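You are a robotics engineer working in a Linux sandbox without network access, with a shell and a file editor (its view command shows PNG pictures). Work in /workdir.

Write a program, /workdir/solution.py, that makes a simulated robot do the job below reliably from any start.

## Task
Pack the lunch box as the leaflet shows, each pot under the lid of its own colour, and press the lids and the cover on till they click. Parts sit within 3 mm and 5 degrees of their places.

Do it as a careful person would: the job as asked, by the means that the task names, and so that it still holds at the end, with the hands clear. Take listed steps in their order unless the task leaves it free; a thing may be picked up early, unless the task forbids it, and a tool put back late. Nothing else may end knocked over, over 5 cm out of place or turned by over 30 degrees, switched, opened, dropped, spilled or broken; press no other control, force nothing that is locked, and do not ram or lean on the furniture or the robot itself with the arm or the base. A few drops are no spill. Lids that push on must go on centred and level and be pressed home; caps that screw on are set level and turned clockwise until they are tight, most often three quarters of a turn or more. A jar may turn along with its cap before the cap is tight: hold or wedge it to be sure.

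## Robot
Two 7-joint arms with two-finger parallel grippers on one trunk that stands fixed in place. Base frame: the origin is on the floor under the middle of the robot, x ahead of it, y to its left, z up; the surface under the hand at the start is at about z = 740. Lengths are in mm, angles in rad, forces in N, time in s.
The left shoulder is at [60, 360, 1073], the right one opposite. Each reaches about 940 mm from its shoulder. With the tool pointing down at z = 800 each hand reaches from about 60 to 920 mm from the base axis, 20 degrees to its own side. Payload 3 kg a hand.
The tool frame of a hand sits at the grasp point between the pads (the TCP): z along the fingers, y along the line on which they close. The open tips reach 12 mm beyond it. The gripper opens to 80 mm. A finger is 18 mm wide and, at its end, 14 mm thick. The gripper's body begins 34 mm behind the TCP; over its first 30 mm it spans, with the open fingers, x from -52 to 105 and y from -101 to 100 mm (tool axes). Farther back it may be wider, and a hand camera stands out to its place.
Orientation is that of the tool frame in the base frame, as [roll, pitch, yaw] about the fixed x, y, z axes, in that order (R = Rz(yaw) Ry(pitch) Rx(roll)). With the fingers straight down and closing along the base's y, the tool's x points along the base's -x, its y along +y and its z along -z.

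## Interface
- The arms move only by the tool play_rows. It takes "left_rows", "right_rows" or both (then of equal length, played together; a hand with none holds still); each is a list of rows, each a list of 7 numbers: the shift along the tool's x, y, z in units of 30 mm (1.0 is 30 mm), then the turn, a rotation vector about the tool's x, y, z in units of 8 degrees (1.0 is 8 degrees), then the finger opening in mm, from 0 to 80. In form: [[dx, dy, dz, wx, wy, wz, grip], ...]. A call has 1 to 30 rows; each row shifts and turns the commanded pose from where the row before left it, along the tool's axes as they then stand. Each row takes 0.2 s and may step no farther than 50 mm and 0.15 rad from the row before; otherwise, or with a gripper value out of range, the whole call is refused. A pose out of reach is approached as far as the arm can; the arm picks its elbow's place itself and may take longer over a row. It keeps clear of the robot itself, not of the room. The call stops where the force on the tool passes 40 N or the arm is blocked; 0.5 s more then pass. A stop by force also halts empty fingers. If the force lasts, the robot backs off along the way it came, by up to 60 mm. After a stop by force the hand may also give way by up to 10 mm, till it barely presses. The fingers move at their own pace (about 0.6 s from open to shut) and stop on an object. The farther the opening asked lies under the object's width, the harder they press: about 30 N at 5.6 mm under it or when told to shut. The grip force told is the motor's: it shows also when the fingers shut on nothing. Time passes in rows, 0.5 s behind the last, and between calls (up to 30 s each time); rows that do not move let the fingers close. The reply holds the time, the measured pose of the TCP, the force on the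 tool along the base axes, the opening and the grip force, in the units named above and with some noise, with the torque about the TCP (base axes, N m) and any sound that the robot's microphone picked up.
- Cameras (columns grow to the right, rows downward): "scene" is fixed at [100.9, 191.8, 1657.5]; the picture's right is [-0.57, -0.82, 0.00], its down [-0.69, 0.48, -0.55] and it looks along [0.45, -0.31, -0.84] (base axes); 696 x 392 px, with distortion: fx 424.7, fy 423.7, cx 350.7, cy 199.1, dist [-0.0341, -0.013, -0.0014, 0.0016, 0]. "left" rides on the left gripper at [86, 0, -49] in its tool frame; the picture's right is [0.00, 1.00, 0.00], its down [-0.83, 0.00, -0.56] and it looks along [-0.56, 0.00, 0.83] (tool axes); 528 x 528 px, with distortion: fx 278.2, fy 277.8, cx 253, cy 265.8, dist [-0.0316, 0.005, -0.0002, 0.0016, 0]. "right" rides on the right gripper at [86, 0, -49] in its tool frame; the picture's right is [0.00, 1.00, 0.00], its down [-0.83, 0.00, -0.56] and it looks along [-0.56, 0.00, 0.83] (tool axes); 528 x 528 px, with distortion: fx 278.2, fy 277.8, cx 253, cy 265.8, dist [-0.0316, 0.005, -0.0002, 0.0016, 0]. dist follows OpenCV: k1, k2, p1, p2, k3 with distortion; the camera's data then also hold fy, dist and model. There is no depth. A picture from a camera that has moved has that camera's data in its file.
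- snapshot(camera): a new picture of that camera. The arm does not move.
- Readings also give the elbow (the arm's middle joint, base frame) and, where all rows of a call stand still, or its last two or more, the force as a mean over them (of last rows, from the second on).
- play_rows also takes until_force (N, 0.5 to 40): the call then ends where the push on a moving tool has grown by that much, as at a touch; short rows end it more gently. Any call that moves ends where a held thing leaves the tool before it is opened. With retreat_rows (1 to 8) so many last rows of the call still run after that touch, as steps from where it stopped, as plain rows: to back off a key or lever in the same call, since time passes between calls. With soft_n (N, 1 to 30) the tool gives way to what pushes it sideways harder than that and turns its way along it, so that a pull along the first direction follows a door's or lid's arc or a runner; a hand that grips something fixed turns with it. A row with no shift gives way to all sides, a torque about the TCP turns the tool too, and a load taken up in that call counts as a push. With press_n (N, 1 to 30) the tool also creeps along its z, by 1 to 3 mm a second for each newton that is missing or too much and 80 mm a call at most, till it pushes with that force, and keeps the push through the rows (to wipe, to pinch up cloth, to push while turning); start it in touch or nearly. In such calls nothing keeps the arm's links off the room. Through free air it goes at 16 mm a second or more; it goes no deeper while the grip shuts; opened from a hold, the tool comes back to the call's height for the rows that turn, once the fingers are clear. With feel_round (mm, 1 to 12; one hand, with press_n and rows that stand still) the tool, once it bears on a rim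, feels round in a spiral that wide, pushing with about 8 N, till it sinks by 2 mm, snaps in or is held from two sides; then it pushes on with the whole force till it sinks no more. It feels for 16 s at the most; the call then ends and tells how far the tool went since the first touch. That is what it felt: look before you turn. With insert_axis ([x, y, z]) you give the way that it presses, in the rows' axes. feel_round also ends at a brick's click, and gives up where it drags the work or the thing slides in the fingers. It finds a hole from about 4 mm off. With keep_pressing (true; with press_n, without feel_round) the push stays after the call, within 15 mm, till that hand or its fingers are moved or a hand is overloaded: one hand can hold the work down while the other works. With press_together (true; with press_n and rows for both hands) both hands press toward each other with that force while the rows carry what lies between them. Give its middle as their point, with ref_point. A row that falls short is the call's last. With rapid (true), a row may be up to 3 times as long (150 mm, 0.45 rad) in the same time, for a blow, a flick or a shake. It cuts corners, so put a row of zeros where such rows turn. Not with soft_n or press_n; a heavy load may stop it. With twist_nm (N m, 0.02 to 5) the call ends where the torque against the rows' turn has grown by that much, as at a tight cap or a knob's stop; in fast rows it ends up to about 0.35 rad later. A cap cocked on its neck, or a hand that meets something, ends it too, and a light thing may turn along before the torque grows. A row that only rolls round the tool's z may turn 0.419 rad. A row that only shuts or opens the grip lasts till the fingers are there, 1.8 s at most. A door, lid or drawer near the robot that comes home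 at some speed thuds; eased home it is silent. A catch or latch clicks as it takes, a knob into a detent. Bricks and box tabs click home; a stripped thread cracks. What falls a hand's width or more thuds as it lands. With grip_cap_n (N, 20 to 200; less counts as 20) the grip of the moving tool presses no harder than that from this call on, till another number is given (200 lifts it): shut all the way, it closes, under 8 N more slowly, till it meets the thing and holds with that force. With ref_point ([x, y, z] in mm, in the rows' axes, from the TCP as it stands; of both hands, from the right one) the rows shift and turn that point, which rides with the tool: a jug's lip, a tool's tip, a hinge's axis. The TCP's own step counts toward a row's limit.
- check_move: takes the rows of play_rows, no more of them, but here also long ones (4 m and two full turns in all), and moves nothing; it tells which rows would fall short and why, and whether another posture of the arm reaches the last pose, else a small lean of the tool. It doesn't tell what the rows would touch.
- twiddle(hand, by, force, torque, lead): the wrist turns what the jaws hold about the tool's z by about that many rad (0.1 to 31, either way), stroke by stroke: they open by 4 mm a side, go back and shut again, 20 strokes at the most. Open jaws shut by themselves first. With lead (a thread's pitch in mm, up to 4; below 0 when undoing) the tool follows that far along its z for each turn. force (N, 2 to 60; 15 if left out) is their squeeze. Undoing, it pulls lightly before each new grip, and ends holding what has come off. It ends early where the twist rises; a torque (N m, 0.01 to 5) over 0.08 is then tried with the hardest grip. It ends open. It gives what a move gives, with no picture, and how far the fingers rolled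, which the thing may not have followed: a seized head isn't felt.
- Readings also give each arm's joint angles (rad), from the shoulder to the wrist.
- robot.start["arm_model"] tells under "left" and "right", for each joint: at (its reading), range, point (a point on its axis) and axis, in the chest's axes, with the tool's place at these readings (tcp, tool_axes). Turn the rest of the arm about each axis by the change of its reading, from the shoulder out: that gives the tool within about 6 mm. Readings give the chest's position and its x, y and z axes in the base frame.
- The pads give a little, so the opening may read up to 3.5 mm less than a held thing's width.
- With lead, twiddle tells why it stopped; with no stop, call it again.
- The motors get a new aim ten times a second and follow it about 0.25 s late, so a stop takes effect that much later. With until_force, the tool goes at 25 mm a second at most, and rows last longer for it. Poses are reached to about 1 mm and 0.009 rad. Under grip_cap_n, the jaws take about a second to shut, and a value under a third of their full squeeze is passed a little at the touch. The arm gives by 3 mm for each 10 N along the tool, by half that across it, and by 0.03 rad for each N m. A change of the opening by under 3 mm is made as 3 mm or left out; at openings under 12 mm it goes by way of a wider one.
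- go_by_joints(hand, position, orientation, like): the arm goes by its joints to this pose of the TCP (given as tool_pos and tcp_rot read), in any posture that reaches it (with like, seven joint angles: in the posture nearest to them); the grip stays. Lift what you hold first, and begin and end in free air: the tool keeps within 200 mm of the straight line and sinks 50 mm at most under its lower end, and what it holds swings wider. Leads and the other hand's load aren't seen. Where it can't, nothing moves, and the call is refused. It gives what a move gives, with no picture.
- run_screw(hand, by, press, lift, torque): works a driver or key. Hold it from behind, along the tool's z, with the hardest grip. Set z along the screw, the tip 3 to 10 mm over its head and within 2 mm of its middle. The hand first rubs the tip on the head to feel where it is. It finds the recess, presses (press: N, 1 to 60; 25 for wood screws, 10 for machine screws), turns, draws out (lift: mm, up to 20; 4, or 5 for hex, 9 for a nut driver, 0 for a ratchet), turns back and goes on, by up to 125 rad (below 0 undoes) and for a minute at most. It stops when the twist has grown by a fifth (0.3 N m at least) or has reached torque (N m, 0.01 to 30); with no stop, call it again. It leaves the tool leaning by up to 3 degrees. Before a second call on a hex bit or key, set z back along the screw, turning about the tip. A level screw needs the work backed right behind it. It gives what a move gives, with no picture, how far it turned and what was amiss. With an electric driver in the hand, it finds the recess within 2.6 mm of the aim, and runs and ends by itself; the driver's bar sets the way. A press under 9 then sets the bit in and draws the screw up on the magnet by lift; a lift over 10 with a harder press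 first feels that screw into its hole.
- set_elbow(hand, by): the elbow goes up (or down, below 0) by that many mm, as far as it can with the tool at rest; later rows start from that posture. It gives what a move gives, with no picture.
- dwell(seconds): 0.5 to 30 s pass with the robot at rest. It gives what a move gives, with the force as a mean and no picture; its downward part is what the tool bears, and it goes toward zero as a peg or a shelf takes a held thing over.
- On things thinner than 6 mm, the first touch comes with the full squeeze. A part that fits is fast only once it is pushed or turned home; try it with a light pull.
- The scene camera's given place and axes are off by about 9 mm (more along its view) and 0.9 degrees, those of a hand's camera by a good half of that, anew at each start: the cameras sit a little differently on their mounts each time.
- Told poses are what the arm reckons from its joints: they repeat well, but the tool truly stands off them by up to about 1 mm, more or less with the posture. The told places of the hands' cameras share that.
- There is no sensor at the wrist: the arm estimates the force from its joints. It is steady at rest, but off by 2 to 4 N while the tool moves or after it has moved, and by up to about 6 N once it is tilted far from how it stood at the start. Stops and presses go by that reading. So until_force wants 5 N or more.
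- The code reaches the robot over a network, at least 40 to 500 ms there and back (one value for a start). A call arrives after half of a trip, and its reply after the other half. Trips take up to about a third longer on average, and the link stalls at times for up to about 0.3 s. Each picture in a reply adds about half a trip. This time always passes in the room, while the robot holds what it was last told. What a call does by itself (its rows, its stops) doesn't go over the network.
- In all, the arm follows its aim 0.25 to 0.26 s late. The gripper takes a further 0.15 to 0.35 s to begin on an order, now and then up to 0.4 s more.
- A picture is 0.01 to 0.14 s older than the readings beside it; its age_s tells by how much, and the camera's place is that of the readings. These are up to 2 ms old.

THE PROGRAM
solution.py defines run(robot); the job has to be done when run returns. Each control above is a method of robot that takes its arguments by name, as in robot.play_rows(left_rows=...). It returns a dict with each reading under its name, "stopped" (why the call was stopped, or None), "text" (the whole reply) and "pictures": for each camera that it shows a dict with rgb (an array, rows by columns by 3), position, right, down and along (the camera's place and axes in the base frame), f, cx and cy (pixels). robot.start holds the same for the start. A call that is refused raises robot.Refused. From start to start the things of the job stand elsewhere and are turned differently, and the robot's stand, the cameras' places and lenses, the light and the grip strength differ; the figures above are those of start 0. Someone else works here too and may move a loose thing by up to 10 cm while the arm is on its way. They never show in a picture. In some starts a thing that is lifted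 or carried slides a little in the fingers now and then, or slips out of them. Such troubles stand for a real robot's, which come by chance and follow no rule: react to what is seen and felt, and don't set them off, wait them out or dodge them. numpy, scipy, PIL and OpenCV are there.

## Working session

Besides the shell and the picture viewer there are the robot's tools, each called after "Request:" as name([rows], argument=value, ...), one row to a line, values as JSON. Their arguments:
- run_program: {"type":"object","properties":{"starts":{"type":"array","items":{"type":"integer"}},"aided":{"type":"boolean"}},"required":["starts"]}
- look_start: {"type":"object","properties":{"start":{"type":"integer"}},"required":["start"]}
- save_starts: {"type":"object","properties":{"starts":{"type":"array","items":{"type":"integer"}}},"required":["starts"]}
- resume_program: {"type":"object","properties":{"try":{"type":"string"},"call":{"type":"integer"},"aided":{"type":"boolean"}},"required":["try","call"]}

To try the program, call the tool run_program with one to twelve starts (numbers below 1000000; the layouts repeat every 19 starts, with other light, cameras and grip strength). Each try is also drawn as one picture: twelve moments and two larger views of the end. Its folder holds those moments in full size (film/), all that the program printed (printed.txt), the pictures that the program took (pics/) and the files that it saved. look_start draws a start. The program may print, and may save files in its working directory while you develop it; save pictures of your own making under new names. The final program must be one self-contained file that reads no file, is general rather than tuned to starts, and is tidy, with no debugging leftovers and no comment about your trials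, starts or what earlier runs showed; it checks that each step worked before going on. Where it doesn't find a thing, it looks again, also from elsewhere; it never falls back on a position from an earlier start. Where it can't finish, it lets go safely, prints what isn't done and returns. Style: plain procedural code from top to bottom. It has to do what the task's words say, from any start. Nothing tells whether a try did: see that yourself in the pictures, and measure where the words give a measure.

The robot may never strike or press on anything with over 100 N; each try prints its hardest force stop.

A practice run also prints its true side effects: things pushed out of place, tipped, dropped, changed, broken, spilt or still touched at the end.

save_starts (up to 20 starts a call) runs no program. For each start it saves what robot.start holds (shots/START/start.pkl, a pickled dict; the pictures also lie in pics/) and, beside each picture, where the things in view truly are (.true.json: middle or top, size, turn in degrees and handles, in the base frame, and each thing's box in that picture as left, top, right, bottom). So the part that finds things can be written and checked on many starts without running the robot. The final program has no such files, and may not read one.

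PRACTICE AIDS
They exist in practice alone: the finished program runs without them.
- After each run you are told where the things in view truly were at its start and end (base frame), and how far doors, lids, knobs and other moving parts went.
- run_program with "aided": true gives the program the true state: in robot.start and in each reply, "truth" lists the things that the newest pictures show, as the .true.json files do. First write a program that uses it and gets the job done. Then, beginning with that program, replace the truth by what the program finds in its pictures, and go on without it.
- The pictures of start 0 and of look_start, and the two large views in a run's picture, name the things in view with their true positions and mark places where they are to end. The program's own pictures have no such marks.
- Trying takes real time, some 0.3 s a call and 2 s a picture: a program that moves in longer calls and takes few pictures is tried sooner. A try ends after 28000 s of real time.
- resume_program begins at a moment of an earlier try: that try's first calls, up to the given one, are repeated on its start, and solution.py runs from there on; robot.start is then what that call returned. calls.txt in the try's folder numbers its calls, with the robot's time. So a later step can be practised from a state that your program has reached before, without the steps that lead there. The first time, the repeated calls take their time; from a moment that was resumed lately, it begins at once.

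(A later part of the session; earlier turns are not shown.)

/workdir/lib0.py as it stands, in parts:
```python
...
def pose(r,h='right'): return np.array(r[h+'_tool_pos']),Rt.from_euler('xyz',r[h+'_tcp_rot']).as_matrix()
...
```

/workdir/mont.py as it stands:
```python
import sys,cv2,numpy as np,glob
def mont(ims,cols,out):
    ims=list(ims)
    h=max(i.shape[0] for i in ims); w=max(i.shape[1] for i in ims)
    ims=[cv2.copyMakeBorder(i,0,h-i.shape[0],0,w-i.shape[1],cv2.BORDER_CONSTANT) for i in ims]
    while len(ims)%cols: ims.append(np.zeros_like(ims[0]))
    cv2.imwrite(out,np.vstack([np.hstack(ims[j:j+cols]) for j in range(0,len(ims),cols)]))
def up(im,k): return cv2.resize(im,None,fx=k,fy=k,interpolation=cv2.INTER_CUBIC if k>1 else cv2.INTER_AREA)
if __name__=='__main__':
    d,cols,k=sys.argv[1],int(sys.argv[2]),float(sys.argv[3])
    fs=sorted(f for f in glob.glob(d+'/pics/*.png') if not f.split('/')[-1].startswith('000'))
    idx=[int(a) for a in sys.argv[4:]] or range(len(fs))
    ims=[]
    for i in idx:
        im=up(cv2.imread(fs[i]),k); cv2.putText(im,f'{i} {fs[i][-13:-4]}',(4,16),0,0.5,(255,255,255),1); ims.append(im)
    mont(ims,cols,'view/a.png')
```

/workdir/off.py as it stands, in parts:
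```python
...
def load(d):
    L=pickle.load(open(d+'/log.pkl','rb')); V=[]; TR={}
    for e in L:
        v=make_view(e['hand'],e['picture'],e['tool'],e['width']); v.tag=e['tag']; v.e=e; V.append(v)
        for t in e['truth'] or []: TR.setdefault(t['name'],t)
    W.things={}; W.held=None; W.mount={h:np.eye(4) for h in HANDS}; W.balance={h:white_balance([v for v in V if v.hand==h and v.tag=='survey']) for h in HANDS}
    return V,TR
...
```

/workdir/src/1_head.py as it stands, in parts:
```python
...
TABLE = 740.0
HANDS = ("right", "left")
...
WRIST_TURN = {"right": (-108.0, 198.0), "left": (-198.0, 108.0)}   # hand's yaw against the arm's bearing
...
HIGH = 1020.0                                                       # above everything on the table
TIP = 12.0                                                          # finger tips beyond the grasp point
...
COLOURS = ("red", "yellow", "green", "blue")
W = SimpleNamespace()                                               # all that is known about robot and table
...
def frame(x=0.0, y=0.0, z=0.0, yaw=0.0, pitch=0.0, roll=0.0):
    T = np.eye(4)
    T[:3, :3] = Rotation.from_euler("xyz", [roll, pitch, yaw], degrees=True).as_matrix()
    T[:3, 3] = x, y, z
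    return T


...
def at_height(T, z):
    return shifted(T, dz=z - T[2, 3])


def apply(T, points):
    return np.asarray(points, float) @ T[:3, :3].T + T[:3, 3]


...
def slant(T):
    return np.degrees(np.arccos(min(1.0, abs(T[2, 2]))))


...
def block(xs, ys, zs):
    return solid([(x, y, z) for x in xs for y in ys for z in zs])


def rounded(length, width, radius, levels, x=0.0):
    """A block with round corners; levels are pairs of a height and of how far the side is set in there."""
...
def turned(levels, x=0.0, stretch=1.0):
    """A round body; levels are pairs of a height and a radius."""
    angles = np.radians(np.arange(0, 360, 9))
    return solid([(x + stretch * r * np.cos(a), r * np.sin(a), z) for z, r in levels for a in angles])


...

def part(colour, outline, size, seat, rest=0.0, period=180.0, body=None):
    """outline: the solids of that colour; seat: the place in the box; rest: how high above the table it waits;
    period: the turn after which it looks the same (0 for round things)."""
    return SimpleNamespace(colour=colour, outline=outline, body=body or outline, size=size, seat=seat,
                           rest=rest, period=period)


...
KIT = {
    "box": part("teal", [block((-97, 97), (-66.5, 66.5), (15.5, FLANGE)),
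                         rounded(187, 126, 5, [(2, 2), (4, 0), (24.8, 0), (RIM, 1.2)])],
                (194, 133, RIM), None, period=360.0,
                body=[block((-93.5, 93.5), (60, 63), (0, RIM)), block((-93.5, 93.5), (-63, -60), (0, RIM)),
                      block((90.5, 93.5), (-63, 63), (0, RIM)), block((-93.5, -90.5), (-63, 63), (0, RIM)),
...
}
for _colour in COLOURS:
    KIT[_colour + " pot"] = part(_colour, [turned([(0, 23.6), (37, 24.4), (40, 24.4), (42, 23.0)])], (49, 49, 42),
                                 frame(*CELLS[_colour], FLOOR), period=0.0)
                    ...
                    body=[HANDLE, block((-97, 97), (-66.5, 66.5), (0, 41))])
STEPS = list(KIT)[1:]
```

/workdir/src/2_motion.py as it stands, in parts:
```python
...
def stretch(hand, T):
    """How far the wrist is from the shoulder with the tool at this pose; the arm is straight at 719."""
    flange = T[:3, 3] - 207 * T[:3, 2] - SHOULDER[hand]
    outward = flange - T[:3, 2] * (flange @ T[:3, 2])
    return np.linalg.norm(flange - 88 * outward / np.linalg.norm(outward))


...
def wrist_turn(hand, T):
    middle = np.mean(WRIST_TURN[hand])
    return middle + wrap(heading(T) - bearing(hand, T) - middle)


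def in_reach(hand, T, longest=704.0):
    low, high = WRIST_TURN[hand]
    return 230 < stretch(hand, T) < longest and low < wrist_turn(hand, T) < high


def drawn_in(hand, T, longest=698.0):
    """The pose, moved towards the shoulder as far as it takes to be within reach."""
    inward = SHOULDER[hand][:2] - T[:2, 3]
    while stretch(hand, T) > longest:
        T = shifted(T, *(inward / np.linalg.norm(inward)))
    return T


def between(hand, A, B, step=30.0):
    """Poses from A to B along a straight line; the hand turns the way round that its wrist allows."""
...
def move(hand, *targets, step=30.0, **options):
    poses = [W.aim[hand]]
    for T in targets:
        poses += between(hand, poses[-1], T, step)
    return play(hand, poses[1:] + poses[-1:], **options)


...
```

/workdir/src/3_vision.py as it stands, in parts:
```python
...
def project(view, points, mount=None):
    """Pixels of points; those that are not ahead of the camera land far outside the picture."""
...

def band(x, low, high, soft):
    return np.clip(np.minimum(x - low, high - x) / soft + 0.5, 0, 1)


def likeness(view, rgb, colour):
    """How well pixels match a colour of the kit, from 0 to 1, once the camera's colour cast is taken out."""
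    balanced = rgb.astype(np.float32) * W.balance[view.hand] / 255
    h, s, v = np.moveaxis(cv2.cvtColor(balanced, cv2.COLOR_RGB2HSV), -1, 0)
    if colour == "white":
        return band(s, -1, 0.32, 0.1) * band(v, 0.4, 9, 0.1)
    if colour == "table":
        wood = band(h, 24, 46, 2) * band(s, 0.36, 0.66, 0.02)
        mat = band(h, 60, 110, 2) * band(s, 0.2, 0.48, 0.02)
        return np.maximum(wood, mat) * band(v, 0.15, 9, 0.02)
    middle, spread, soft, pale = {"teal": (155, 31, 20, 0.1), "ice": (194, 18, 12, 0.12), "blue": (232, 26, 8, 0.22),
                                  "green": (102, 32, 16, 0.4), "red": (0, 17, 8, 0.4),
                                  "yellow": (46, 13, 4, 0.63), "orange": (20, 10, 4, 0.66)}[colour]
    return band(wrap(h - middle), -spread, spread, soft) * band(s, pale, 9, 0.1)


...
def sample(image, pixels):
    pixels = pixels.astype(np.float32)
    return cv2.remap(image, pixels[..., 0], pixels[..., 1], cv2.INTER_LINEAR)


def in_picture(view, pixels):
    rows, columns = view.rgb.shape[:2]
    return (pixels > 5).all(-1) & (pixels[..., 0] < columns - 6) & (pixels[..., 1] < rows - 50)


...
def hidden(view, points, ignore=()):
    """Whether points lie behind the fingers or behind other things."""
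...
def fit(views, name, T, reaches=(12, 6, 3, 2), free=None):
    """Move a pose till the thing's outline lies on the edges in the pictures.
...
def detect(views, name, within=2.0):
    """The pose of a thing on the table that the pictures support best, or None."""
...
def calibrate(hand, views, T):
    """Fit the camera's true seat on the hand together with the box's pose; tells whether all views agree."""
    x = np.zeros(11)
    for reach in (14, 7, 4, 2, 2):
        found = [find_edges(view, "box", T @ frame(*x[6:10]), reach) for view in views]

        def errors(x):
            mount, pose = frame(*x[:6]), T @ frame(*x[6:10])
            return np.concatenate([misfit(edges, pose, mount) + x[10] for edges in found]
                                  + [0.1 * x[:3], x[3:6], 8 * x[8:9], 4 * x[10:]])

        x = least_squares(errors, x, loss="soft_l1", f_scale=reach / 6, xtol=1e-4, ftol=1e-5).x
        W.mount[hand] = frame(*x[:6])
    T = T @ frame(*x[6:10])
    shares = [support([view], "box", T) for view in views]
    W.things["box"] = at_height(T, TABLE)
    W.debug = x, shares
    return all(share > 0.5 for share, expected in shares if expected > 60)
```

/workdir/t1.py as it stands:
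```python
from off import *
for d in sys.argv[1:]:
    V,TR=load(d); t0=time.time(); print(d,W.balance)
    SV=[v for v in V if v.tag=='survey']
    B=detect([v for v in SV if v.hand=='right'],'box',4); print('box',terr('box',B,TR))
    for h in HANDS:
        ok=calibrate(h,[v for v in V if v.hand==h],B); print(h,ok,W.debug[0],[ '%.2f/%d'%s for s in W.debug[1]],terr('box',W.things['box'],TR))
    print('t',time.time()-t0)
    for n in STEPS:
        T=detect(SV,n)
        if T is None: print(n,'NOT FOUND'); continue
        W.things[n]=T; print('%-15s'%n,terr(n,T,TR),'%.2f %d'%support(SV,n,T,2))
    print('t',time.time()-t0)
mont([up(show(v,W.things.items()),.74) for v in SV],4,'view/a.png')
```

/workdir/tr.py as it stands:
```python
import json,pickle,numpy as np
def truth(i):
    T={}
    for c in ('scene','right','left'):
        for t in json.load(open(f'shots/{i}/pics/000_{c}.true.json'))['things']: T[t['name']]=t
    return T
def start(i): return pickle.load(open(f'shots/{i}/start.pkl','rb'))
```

View /workdir/start0/pics/000_scene.png

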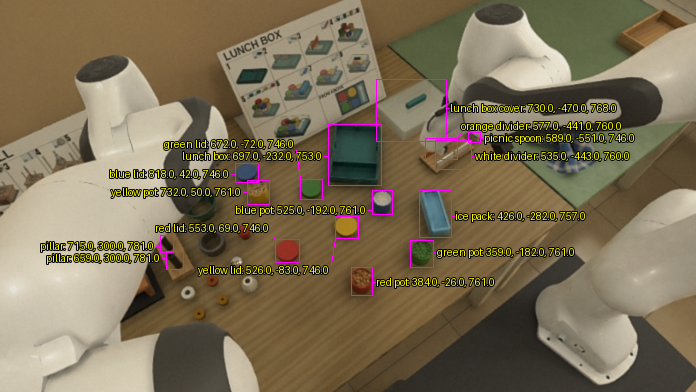

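View /workdir/view/a.png

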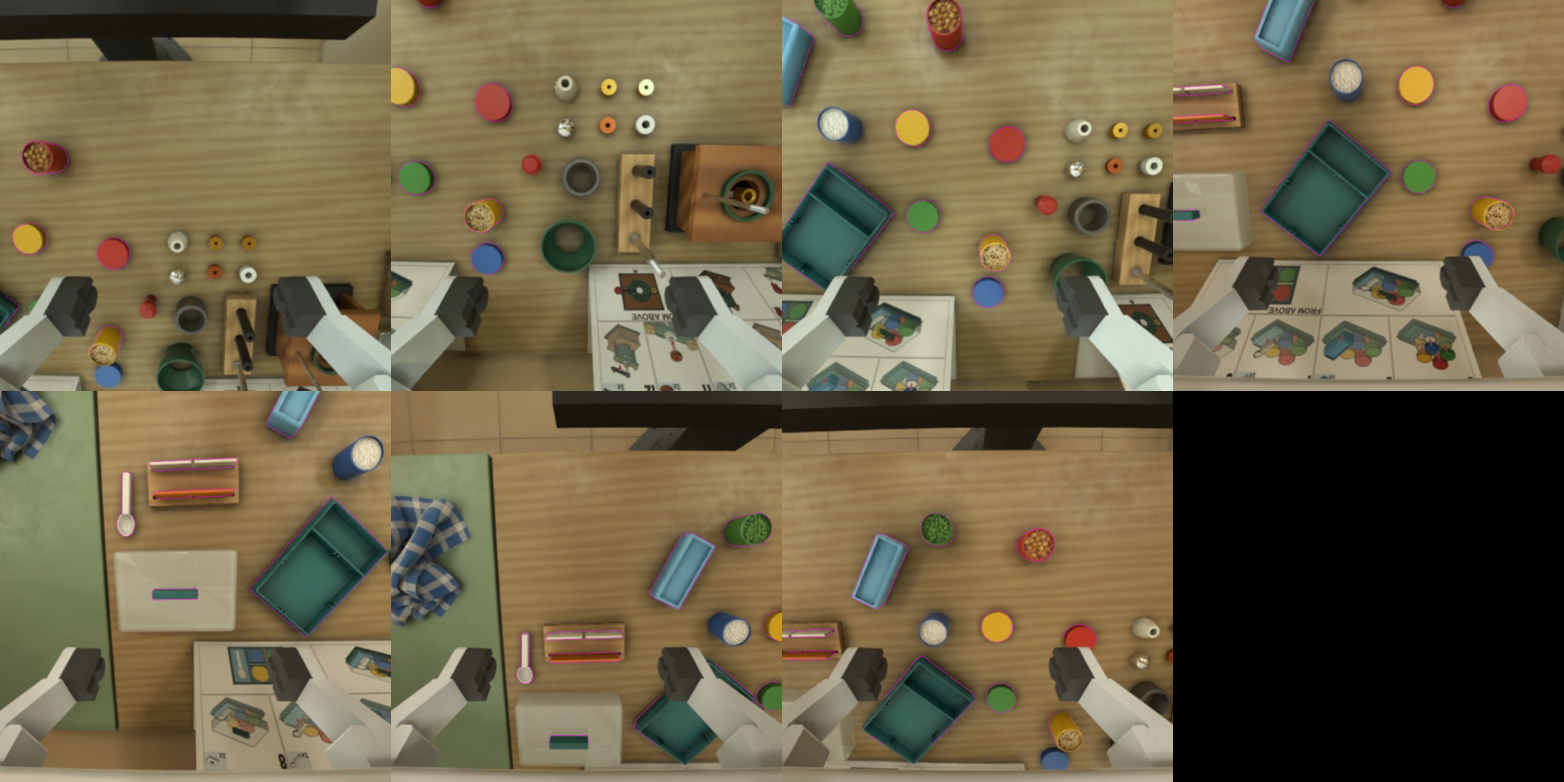

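```bash
cd /workdir; python3 - <<'E'
import re
s=open('src/3_vision.py').read()
s=s.replace('''    if colour == "table":''','''    if colour == "blue and white":
        return np.maximum(band(s, -1, 0.26, 0.1), band(h, 200, 330, 8))
    if colour == "table":''')
open('src/3_vision.py','w').write(s)
s=open('src/1_head.py').read()
s=s.replace('''for _colour in COLOURS:
    KIT[_colour + " lid"]''','''KIT["blue pot"].colour = "blue and white"                           # its thin rim blends with the rice
for _colour in COLOURS:
    KIT[_colour + " lid"]''')
open('src/1_head.py','w').write(s)
E
python3 t1.py runs/007_start0 runs/007_start2 runs/007_start18 2>&1 | grep -v True
cat > t3.py <<'E'
from off import *
for d in sys.argv[1:]:
    V,TR=load(d); SV=[v for v in V if v.tag=='survey']
    B=detect([v for v in SV if v.hand=='right'],'box',4)
    for h in HANDS: calibrate(h,[v for v in V if v.hand==h],B)
    for n in STEPS:
        if not KIT[n].period:
            t=TR[n]; T=frame(*t['centre'][:2],TABLE); T=fit(SV,n,T,(5,3))
            g=np.array([[(x,y,KIT[n].size[2]-1) for x in np.arange(-14,15,2)] for y in np.arange(-14,15,2)])
            r=[]
            for v in SV:
                p=project(v,apply(T,g))
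                if in_picture(v,p).all() and not hidden(v,apply(T,g.reshape(-1,3))).any():
                    a=sample(v.rgb.astype(np.float32),p).sum(2); r.append(a.std()/a.mean())
            print(n,np.round(r,3))
E
python3 t3.py runs/007_start0 runs/007_start2 runs/007_start18
```

```text
runs/007_start0 {'right': array([1.  , 1.  , 1.02], dtype=float32), 'left': array([1.09, 1.  , 0.98], dtype=float32)}
box [-6.53  0.57 -0.29]
t 0.8044030666351318
white divider   [ 0.79  0.11 -0.09] 0.64 262
orange divider  [ 0.77 -0.61 -0.18] 0.99 251
red pot         [ 0.86 -1.41  0.  ] 0.91 182
yellow pot      [ 0.03 -2.19  0.  ] 0.90 209
green pot       [2.03 0.34 0.  ] 0.96 155
blue pot        [ 0.99 -0.16  0.  ] 1.00 291
red lid         [ 0.22 -0.75  0.  ] 0.99 231
yellow lid      [ 0.98 -0.4   0.  ] 0.89 255
green lid       [ 0.87 -1.    0.  ] 0.97 217
blue lid        [-0.17 -2.31  0.  ] 0.92 107
ice pack        [ 0.84 -0.14  0.68] 0.82 360
spoon           [ 1.58 -0.82 -0.09] 0.85 122
cover           [ 0.6  -0.18 -0.26] 1.00 101
t 6.159232139587402
runs/007_start2 {'right': array([1.  , 1.  , 0.94], dtype=float32), 'left': array([0.99, 1.  , 0.96], dtype=float32)}
box [ 7.7  -0.07 -0.05]
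t 0.8476748466491699
white divider   [-0.32 -0.36 -0.28] 0.69 334
orange divider  [ 0.2  -0.28 -0.18] 0.84 253
red pot         [ 0.29 -1.26  0.  ] 0.96 296
yellow pot      [ 0.47 -1.02  0.  ] 0.90 235
green pot       [ 1.06 -0.49  0.  ] 0.87 262
blue pot        [ 0.83 -1.43  0.  ] 0.90 229
red lid         [ 1.48 -1.69  0.  ] 1.00 124
yellow lid      [ 1.37 -1.25  0.  ] 0.81 64
green lid       [ 0.36 -0.81  0.  ] 0.99 183
blue lid        [ 0.87 -0.27  0.  ] 0.97 152
ice pack        [ 0.67 -0.04 -0.4 ] 0.63 463
spoon           [-0.13 -0.27 -0.13] 0.83 265
cover           [ 0.56 -0.28 -0.12] 1.00 107
t 5.806919097900391
runs/007_start18 {'right': array([1.05, 1.  , 0.96], dtype=float32), 'left': array([1.06, 1.  , 0.95], dtype=float32)}
box [-4.96 -4.99 -0.6 ]
t 0.9849703311920166
white divider   [ 0.92 -0.11 -0.39] 0.66 341
orange divider  [ 1.09  0.77 -0.39] 0.95 257
red pot         [0.99 0.01 0.  ] 1.00 212
yellow pot      [1.01 0.26 0.  ] 0.97 287
green pot       [1.78 0.32 0.  ] 0.97 169
blue pot        [ 0.64 -0.16  0.  ] 0.99 269
red lid         [1.34 0.23 0.  ] 0.99 203
yellow lid      [1.11 0.18 0.  ] 0.95 111
green lid       [ 2.59 -0.21  0.  ] 0.98 115
blue lid        [1.05 0.27 0.  ] 0.98 223
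ice pack        [ 0.9   0.54 -0.25] 0.79 507
spoon           [ 1.03  0.1  -0.21] 0.99 174
cover           [ 1.2  -0.14  0.15] 1.00 111
t 6.2311389446258545
red pot [0.2  0.2  0.16]
yellow pot [0.17 0.12 0.14]
green pot [0.15 0.17]
blue pot [0.06 0.07 0.08 0.06 0.06]
red lid [0.01 0.01 0.01 0.02]
yellow lid [0.   0.01 0.01 0.  ]
green lid [0.01 0.01 0.01 0.01]
blue lid [0.01 0.01]
red pot [0.18 0.22 0.19 0.19 0.16]
yellow pot [0.16 0.14 0.12]
green pot [0.15 0.14 0.13 0.13]
blue pot [0.05 0.07 0.06 0.05]
red lid [0.01 0.01]
yellow lid [0.01]
green lid [0.01 0.01 0.01 0.01]
blue lid [0.01 0.01 0.01]
red pot [0.22 0.18 0.18 0.19]
yellow pot [0.15 0.17 0.16 0.17]
green pot [0.15 0.16 0.19]
blue pot [0.09 0.08 0.07 0.06]
red lid [0.01 0.01 0.01 0.01]
yellow lid [0.01 0.01]
green lid [0.02 0.01]
blue lid [0.01 0.01 0.03 0.01]
```

```bash
cd /workdir; python3 - <<'E'
from tr import *
import collections
names=collections.Counter()
ours=['lunch box','white divider','orange divider','ice pack','picnic spoon','lunch box cover']+[c+' '+k for c in('red','yellow','green','blue') for k in('pot','lid')]
info={}
for i in range(19):
    T=truth(i)
    for n,t in T.items():
        if n in ours: continue
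        c=np.array(t.get('centre',t.get('top')))
        d=min((np.hypot(*(np.array(T[o]['centre'][:2])-c[:2])),o) for o in ours if o in T)
        info.setdefault(n,[]).append((round(d[0]),d[1],i,t.get('size'),round(c[2])))
for n,l in info.items(): print(n,len(l),sorted(l)[0], [a[0] for a in sorted(l)[1:5]])
E
```

```text
pillar 3 (223, 'blue pot', 3, [18.0, 17.0, 72.0], 781) [251, 316]
slotted block 7 (20, 'white divider', 1, [144.0, 68.0, 13.0], 746) [20, 20, 21, 21]
grinding cone 12 (83, 'blue pot', 14, [36.0, 36.0, 26.0], 753) [106, 113, 133, 141]
crank grip 5 (99, 'red lid', 4, [32.0, 32.0, 37.0], 758) [112, 126, 128, 134]
dome nut 9 (95, 'blue pot', 3, [26.0, 26.0, 23.0], 751) [112, 134, 135, 140]
thumb nut 1 (258, 'red lid', 5, [25.0, 24.0, 12.0], 746) []
```

```bash
cd /workdir; cat > src/4_room.py <<'E'
# ---------------------------------------------------------------- room for the hand

CELL, CORNER = 6.0, np.array([150.0, -850.0])
GRID = CORNER + CELL * np.moveaxis(np.mgrid[:170, :250], 0, -1)


def paint(image, spots, value):
    cv2.fillConvexPoly(image, cv2.convexHull(np.round(spots).astype(np.int32)), float(value))


def map_clutter(views):
    """How high other things may stand: space is free where a picture sees the table or the kit through it."""
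    masks = []
    for view in views:
        mask = (likeness(view, cv2.GaussianBlur(view.rgb, (3, 3), 0), "table") > 0.5).astype(np.uint8)
        kit = np.zeros_like(mask)
        for name, T in W.things.items():
            paint(kit, project(view, apply(T, np.concatenate([s.points for s in KIT[name].body + KIT[name].outline]))), 1)
        mask = cv2.morphologyEx(mask | cv2.dilate(kit, np.ones((9, 9), np.uint8)), cv2.MORPH_CLOSE, np.ones((5, 5), np.uint8))
        masks.append(cv2.erode(mask, np.ones((5, 5), np.uint8)))
    heights = np.zeros(GRID.shape[:2], np.float32)
    standing = np.ones(heights.shape, bool)
    for z in range(0, 250, 8):
        points = np.column_stack([GRID[standing], np.full(standing.sum(), TABLE + z)])
        seen, free = np.zeros((2, len(points)), bool)
        for view, mask in zip(views, masks):
            pixels = project(view, points)
            inside = in_picture(view, pixels)
            columns, rows = pixels[inside].round().astype(int).T
            free[inside] |= mask[rows, columns] > 0
            seen |= inside & ~hidden(view, points, ignore=KIT)
        standing[standing] = seen & ~free
        heights[standing] = z + 8
    return heights


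def height_map(ignore=()):
    """The heights of the clutter and of the kit above the table, with a margin all round."""
    heights = W.clutter.copy()
    for name, T in W.things.items():
        for shape in KIT[name].body if name not in ignore else ():
            layer, points = np.zeros_like(heights), apply(T, shape.points)
            paint(layer, ((points[:, :2] - CORNER) / CELL)[:, ::-1], points[:, 2].max() - TABLE)
            heights = np.maximum(heights, layer)
    return cv2.dilate(heights, np.ones((3, 3), np.uint8))


def sheet(xs, ys, z):
    """Points that cover a rectangle."""
    spans = [np.linspace(low, high, int((high - low) / 9) + 2) for low, high in (xs, ys)]
    return np.array([(x, y, z) for x in spans[0] for y in spans[1]])


HAND_BODY = np.concatenate([sheet((-32, 32), (-102, 102), -34), sheet((-52, -32), (-45, 45), -34),
                            sheet((32, 105), (-30, 30), -34), sheet((-50, 50), (-104, 104), -90)])


def finger_tips(width):
    return np.concatenate([sheet((-9, 9), (width / 2, width / 2 + 14), TIP),
                           sheet((-9, 9), (-width / 2 - 14, -width / 2), TIP)])


def headroom(heights, points):
    """For each point, how far it is above what stands there; a bare table leaves all the room needed."""
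    rows, columns = np.clip(((points[:, :2] - CORNER) / CELL).round().astype(int), 0, np.array(heights.shape) - 1).T
    below = heights[rows, columns]
    return np.where(below > 0, points[:, 2] - TABLE - below, 999.0)
E
cat > t4.py <<'E'
from off import *
ims=[]
for d in sys.argv[1:]:
    V,TR=load(d); SV=[v for v in V if v.tag=='survey']
    B=detect([v for v in SV if v.hand=='right'],'box',4)
    W.things['box']=B; t0=time.time(); W.clutter=map_clutter(SV); print(time.time()-t0); a=height_map()
    for h in HANDS: calibrate(h,[v for v in V if v.hand==h],B)
    for n in STEPS: W.things[n]=detect(SV,n)
    t0=time.time(); W.clutter=map_clutter(V); print(time.time()-t0)
    for m in (a,height_map()):
        im=cv2.applyColorMap(np.clip(m*1.6,0,255).astype(np.uint8)[::-1,::-1],cv2.COLORMAP_TURBO); ims.append(cv2.resize(im,None,fx=2.5,fy=2.5,interpolation=cv2.INTER_NEAREST))
mont(ims,2,'view/a.png')
E
python3 t4.py runs/007_start0 runs/007_start2 runs/007_start18
```

```text
0.619591236114502
1.5282938480377197
0.5953836441040039
1.2947392463684082
0.4957430362701416
1.4616894721984863
```

View /workdir/view/a.png

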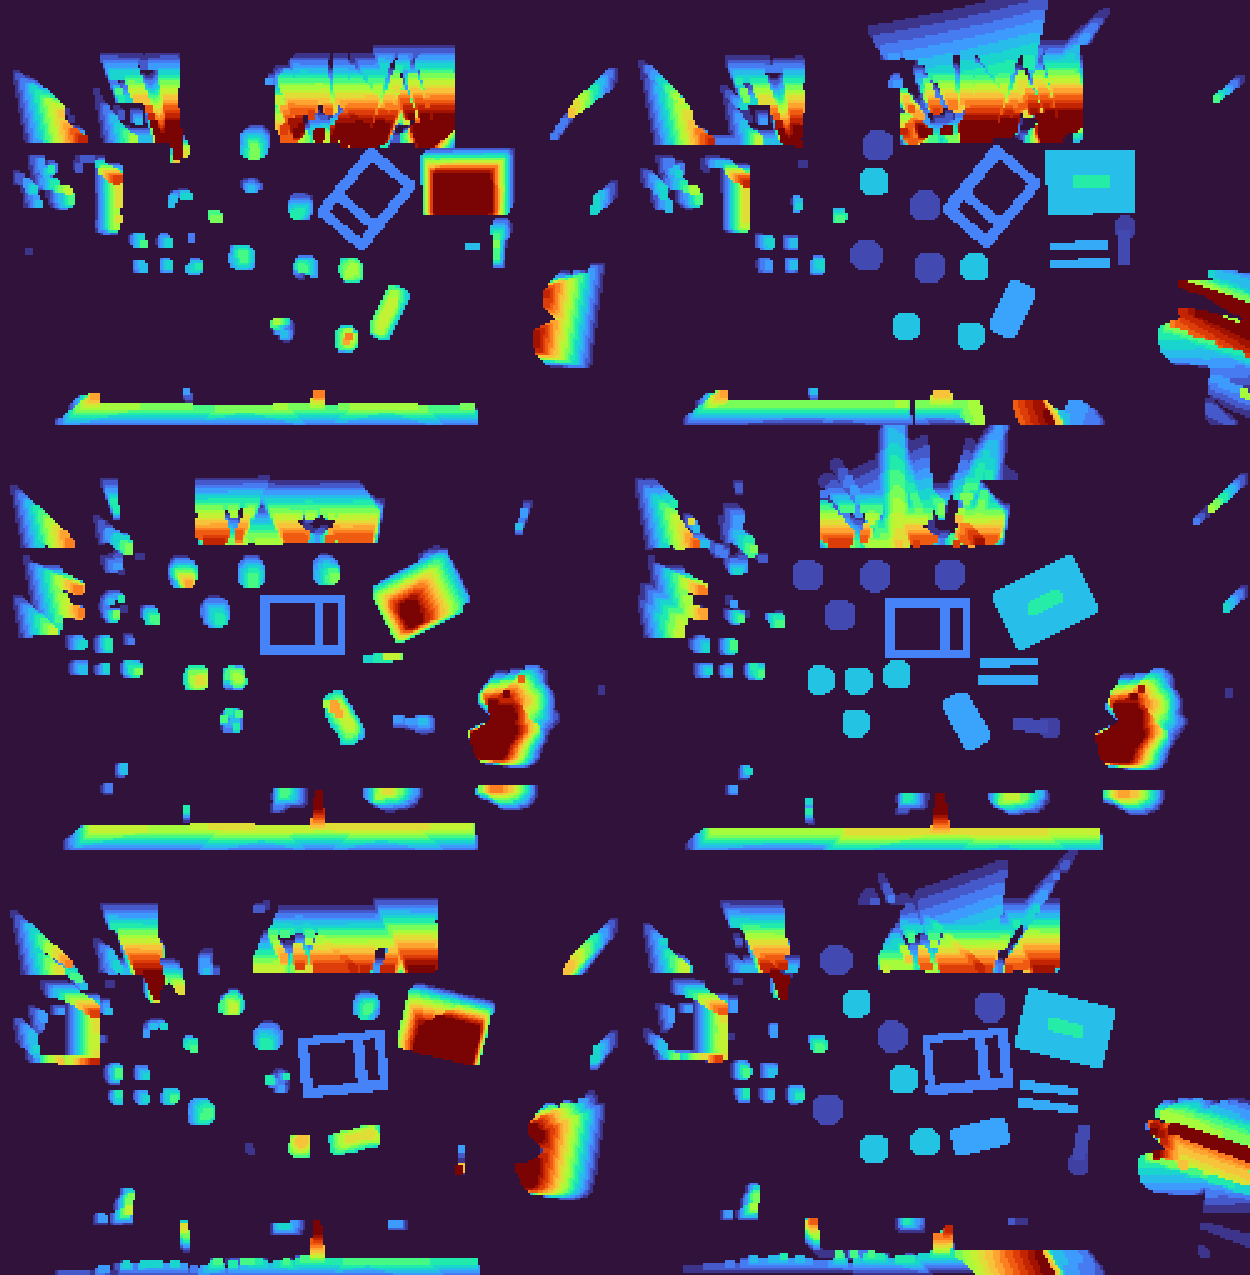

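```bash
cd /workdir; python3 - <<'E'
s=open('src/1_head.py').read()
a=s.index('def part('); b=s.index('STEPS = list')
s=s[:a]+'''def part(colour, outline, size, seat=None, hold=None, rest=0.0, period=180.0, body=None):
    """outline: the solids of that colour; seat: the place in the box; rest: how high above the table it waits;
    period: the turn after which it looks the same (0 for round things)."""
    return SimpleNamespace(colour=colour, outline=outline, body=body or outline, size=size, seat=seat, hold=hold,
                           rest=rest, period=period)


def hold(width, tips, slack, x=0.0):
    """The width between the pads, the height of their tips on the thing and how much they open to let it go."""
    return SimpleNamespace(width=width, tips=tips, slack=slack, x=x)


FLOOR, RIM, FLANGE, CROSS, PARTITION, POCKET = 3.0, 26.0, 17.5, -26.4, 38.9, 65.4
CELLS = {"red": (-59.4, 31.0), "yellow": (6.6, 31.0), "green": (-59.4, -31.0), "blue": (6.6, -31.0)}
HANDLE = rounded(70, 14, 2.5, [(41, 0), (55.2, 0), (57, 1.8)])
KIT = {
    "box": part("teal", [block((-97, 97), (-66.5, 66.5), (15.5, FLANGE)),
                         rounded(187, 126, 5, [(2, 2), (4, 0), (24.8, 0), (RIM, 1.2)])],
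                (194, 133, RIM), period=360.0,
                body=[block((-93.5, 93.5), (60, 63), (0, RIM)), block((-93.5, 93.5), (-63, -60), (0, RIM)),
                      block((90.5, 93.5), (-63, 63), (0, RIM)), block((-93.5, -90.5), (-63, 63), (0, RIM)),
                      block((37.6, 40.2), (-63, 63), (0, RIM))]),
    "white divider": part("white", [block((-63.5, 63.5), (-2, 2), (8, 32))], (127, 4, 32),
                          frame(CROSS, 0, FLOOR), hold(4, 18, 10), rest=4.0),
    "orange divider": part("orange", [block((-59.5, 59.5), (-2, 2), (8, 32))], (119, 4, 32),
                           frame(CROSS, 0, FLOOR, 90), hold(4, 18, 10, x=15), rest=4.0),
}
for _colour in COLOURS:
    KIT[_colour + " pot"] = part(_colour, [turned([(0, 23.6), (37, 24.4), (40, 24.4), (42, 23.0)])], (49, 49, 42),
                                 frame(*CELLS[_colour], FLOOR), hold(49, 33.5, 6), period=0.0)
KIT["blue pot"].colour = "blue and white"                           # its thin rim blends with the rice
for _colour in COLOURS:
    KIT[_colour + " lid"] = part(_colour, [turned([(0, 27.7), (11, 27.7), (12, 26.8)])], (55.5, 55.5, 12),
                                 frame(*CELLS[_colour], FLOOR + 32), hold(55.5, 2, 5), period=0.0)
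KIT["ice pack"] = part("ice", [rounded(116, 47, 4, [(0, 4), (1.2, 1.2), (4, 0), (30, 0), (32.8, 1.2), (34, 4)])],
                       (116, 47, 34), frame(POCKET, 0, FLOOR, 90), hold(47, 27, 3))
KIT["spoon"] = part("white", [rounded(66, 12, 2, [(0, 1.2), (1.2, 0), (10.8, 0), (12, 1.2)], x=-17),
                              turned([(2.5, 8), (5, 11.5), (10, 14.5)], x=31, stretch=1.3)],
                    (100, 29, 12), frame(POCKET, 0, FLOOR + 28, 90), hold(12, 6.5, 6, x=-3), period=360.0)
KIT["cover"] = part("teal", [HANDLE], (194, 133, 57), frame(0, 0, FLANGE), hold(14, 44, 14),
                    body=[HANDLE, block((-97, 97), (-66.5, 66.5), (0, 41))])
'''+s[b:]
open('src/1_head.py','w').write(s)

s=open('src/4_room.py').read()
a=s.index('    masks = []'); b=s.index('    heights = np.zeros(GRID')
s=s[:a]+'''    masks = []
    for view in views:
        table = (likeness(view, cv2.GaussianBlur(view.rgb, (3, 3), 0), "table") > 0.5).astype(np.uint8)
        kit = np.zeros_like(table)
        for name, T in W.things.items():
            corners = np.concatenate([shape.points for shape in KIT[name].body + KIT[name].outline])
            paint(kit, project(view, apply(T, corners)), 1)
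        _, labels, stats, _ = cv2.connectedComponentsWithStats(table | cv2.dilate(kit, square(9)), connectivity=4)
        clear = ((labels > 0) & (stats[labels, cv2.CC_STAT_AREA] > 5000)).astype(np.uint8)
        masks.append(cv2.erode(cv2.dilate(clear, square(5)), square(9)))
'''+s[b:]
s=s.replace("    return heights\n\n\ndef height_map","    return np.where(heights > 110, TALL, heights)\n\n\ndef height_map")
s=s.replace("np.ones((3, 3), np.uint8)","square(3)")
s=s.replace("CELL, CORNER = 6.0, np.array([150.0, -850.0])","CELL, CORNER, TALL = 6.0, np.array([150.0, -850.0]), 250.0")
s=s.replace("range(0, 250, 8)","range(0, 120, 8)")
s+='''

def awkwardness(hand, T, width, maps):
    """How much speaks against working with the tool at this pose."""
    if not in_reach(hand, T):
        return np.inf
    cost = 0.05 * max(0, stretch(hand, T) - 640) + 0.01 * abs(wrist_turn(hand, T) - np.mean(WRIST_TURN[hand]))
    for heights, weight in zip(maps, (1.0, 0.1)):
        cost += weight * 2 * np.clip(8 - headroom(heights, apply(T, HAND_BODY)).min(), 0, 50)
        if width:
            cost += weight * 10 * np.clip(3 - headroom(heights, apply(T, finger_tips(width))).min(), 0, 10)
    return cost + 0.5 * slant(T)


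def room_maps(name):
    heights = height_map(ignore=(name,))
    return heights, cv2.dilate(heights, square(5))


def travel(hand, target):
    """Up, across and down, no higher than it takes to clear everything."""
    points = [HAND_BODY, finger_tips(W.grip[hand])]
    if W.held and W.held.hand == hand:
        length, width, _ = KIT[W.held.name].size
        points.append(apply(W.held.pose, sheet((-length / 2, length / 2), (-width / 2, width / 2), 0)))
    points, heights, start = np.concatenate(points), np.maximum(height_map(), 35), W.aim[hand]
    level = max(start[2, 3], target[2, 3])
    for T in between(hand, start, target, 12):
        level = max(level, min(HIGH, T[2, 3] + 22 - headroom(heights, apply(T, points)).min()))
    legs = (drawn_in(hand, at_height(start, level)), drawn_in(hand, at_height(target, level)), target)
    return all(move(hand, T) for T in legs)
'''
open('src/4_room.py','w').write(s)

s=open('src/3_vision.py').read()
s=s.replace('''def band(x''','''def square(size):
    return np.ones((size, size), np.uint8)


def band(x''').replace("np.ones((5, 5), np.uint8)","square(5)").replace("band(h, 60, 110, 2)","band(h, 60, 102, 2)")
s=s.replace("    W.debug = x, shares\n","")
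open('src/3_vision.py','w').write(s)
E
cat > t5.py <<'E'
from off import *
for d in sys.argv[1:]:
    V,TR=load(d)
    for h in HANDS:
        D=np.array([np.r_[v.read[:3,3]-v.tool[:3,3],np.degrees(Rotation.from_matrix(v.tool[:3,:3].T@v.read[:3,:3]).as_rotvec())] for v in V if v.hand==h])
        print(h,D.mean(0),D.std(0))
E
python3 t5.py runs/007_start0 runs/007_start2 runs/007_start18; python3 t4.py runs/007_start0 runs/007_start18
```

```text
right [-0.79  0.14 -0.12  0.01 -0.    0.03] [0.32 0.17 0.31 0.06 0.08 0.03]
left [-0.74  0.38 -0.17 -0.03 -0.03  0.08] [0.16 0.17 0.26 0.06 0.06 0.06]
right [ 0.05  0.92 -0.07 -0.03 -0.02  0.05] [0.32 0.22 0.26 0.06 0.04 0.03]
left [-0.01  0.85 -0.18 -0.05 -0.    0.08] [0.18 0.17 0.18 0.04 0.06 0.03]
right [-0.69 -0.28 -0.05 -0.05  0.01  0.03] [0.13 0.18 0.11 0.06 0.07 0.04]
left [-0.65 -0.22 -0.13 -0.07  0.01  0.07] [0.15 0.19 0.22 0.07 0.08 0.04]
0.583747148513794
1.5583605766296387
0.5887603759765625
1.5418565273284912
```

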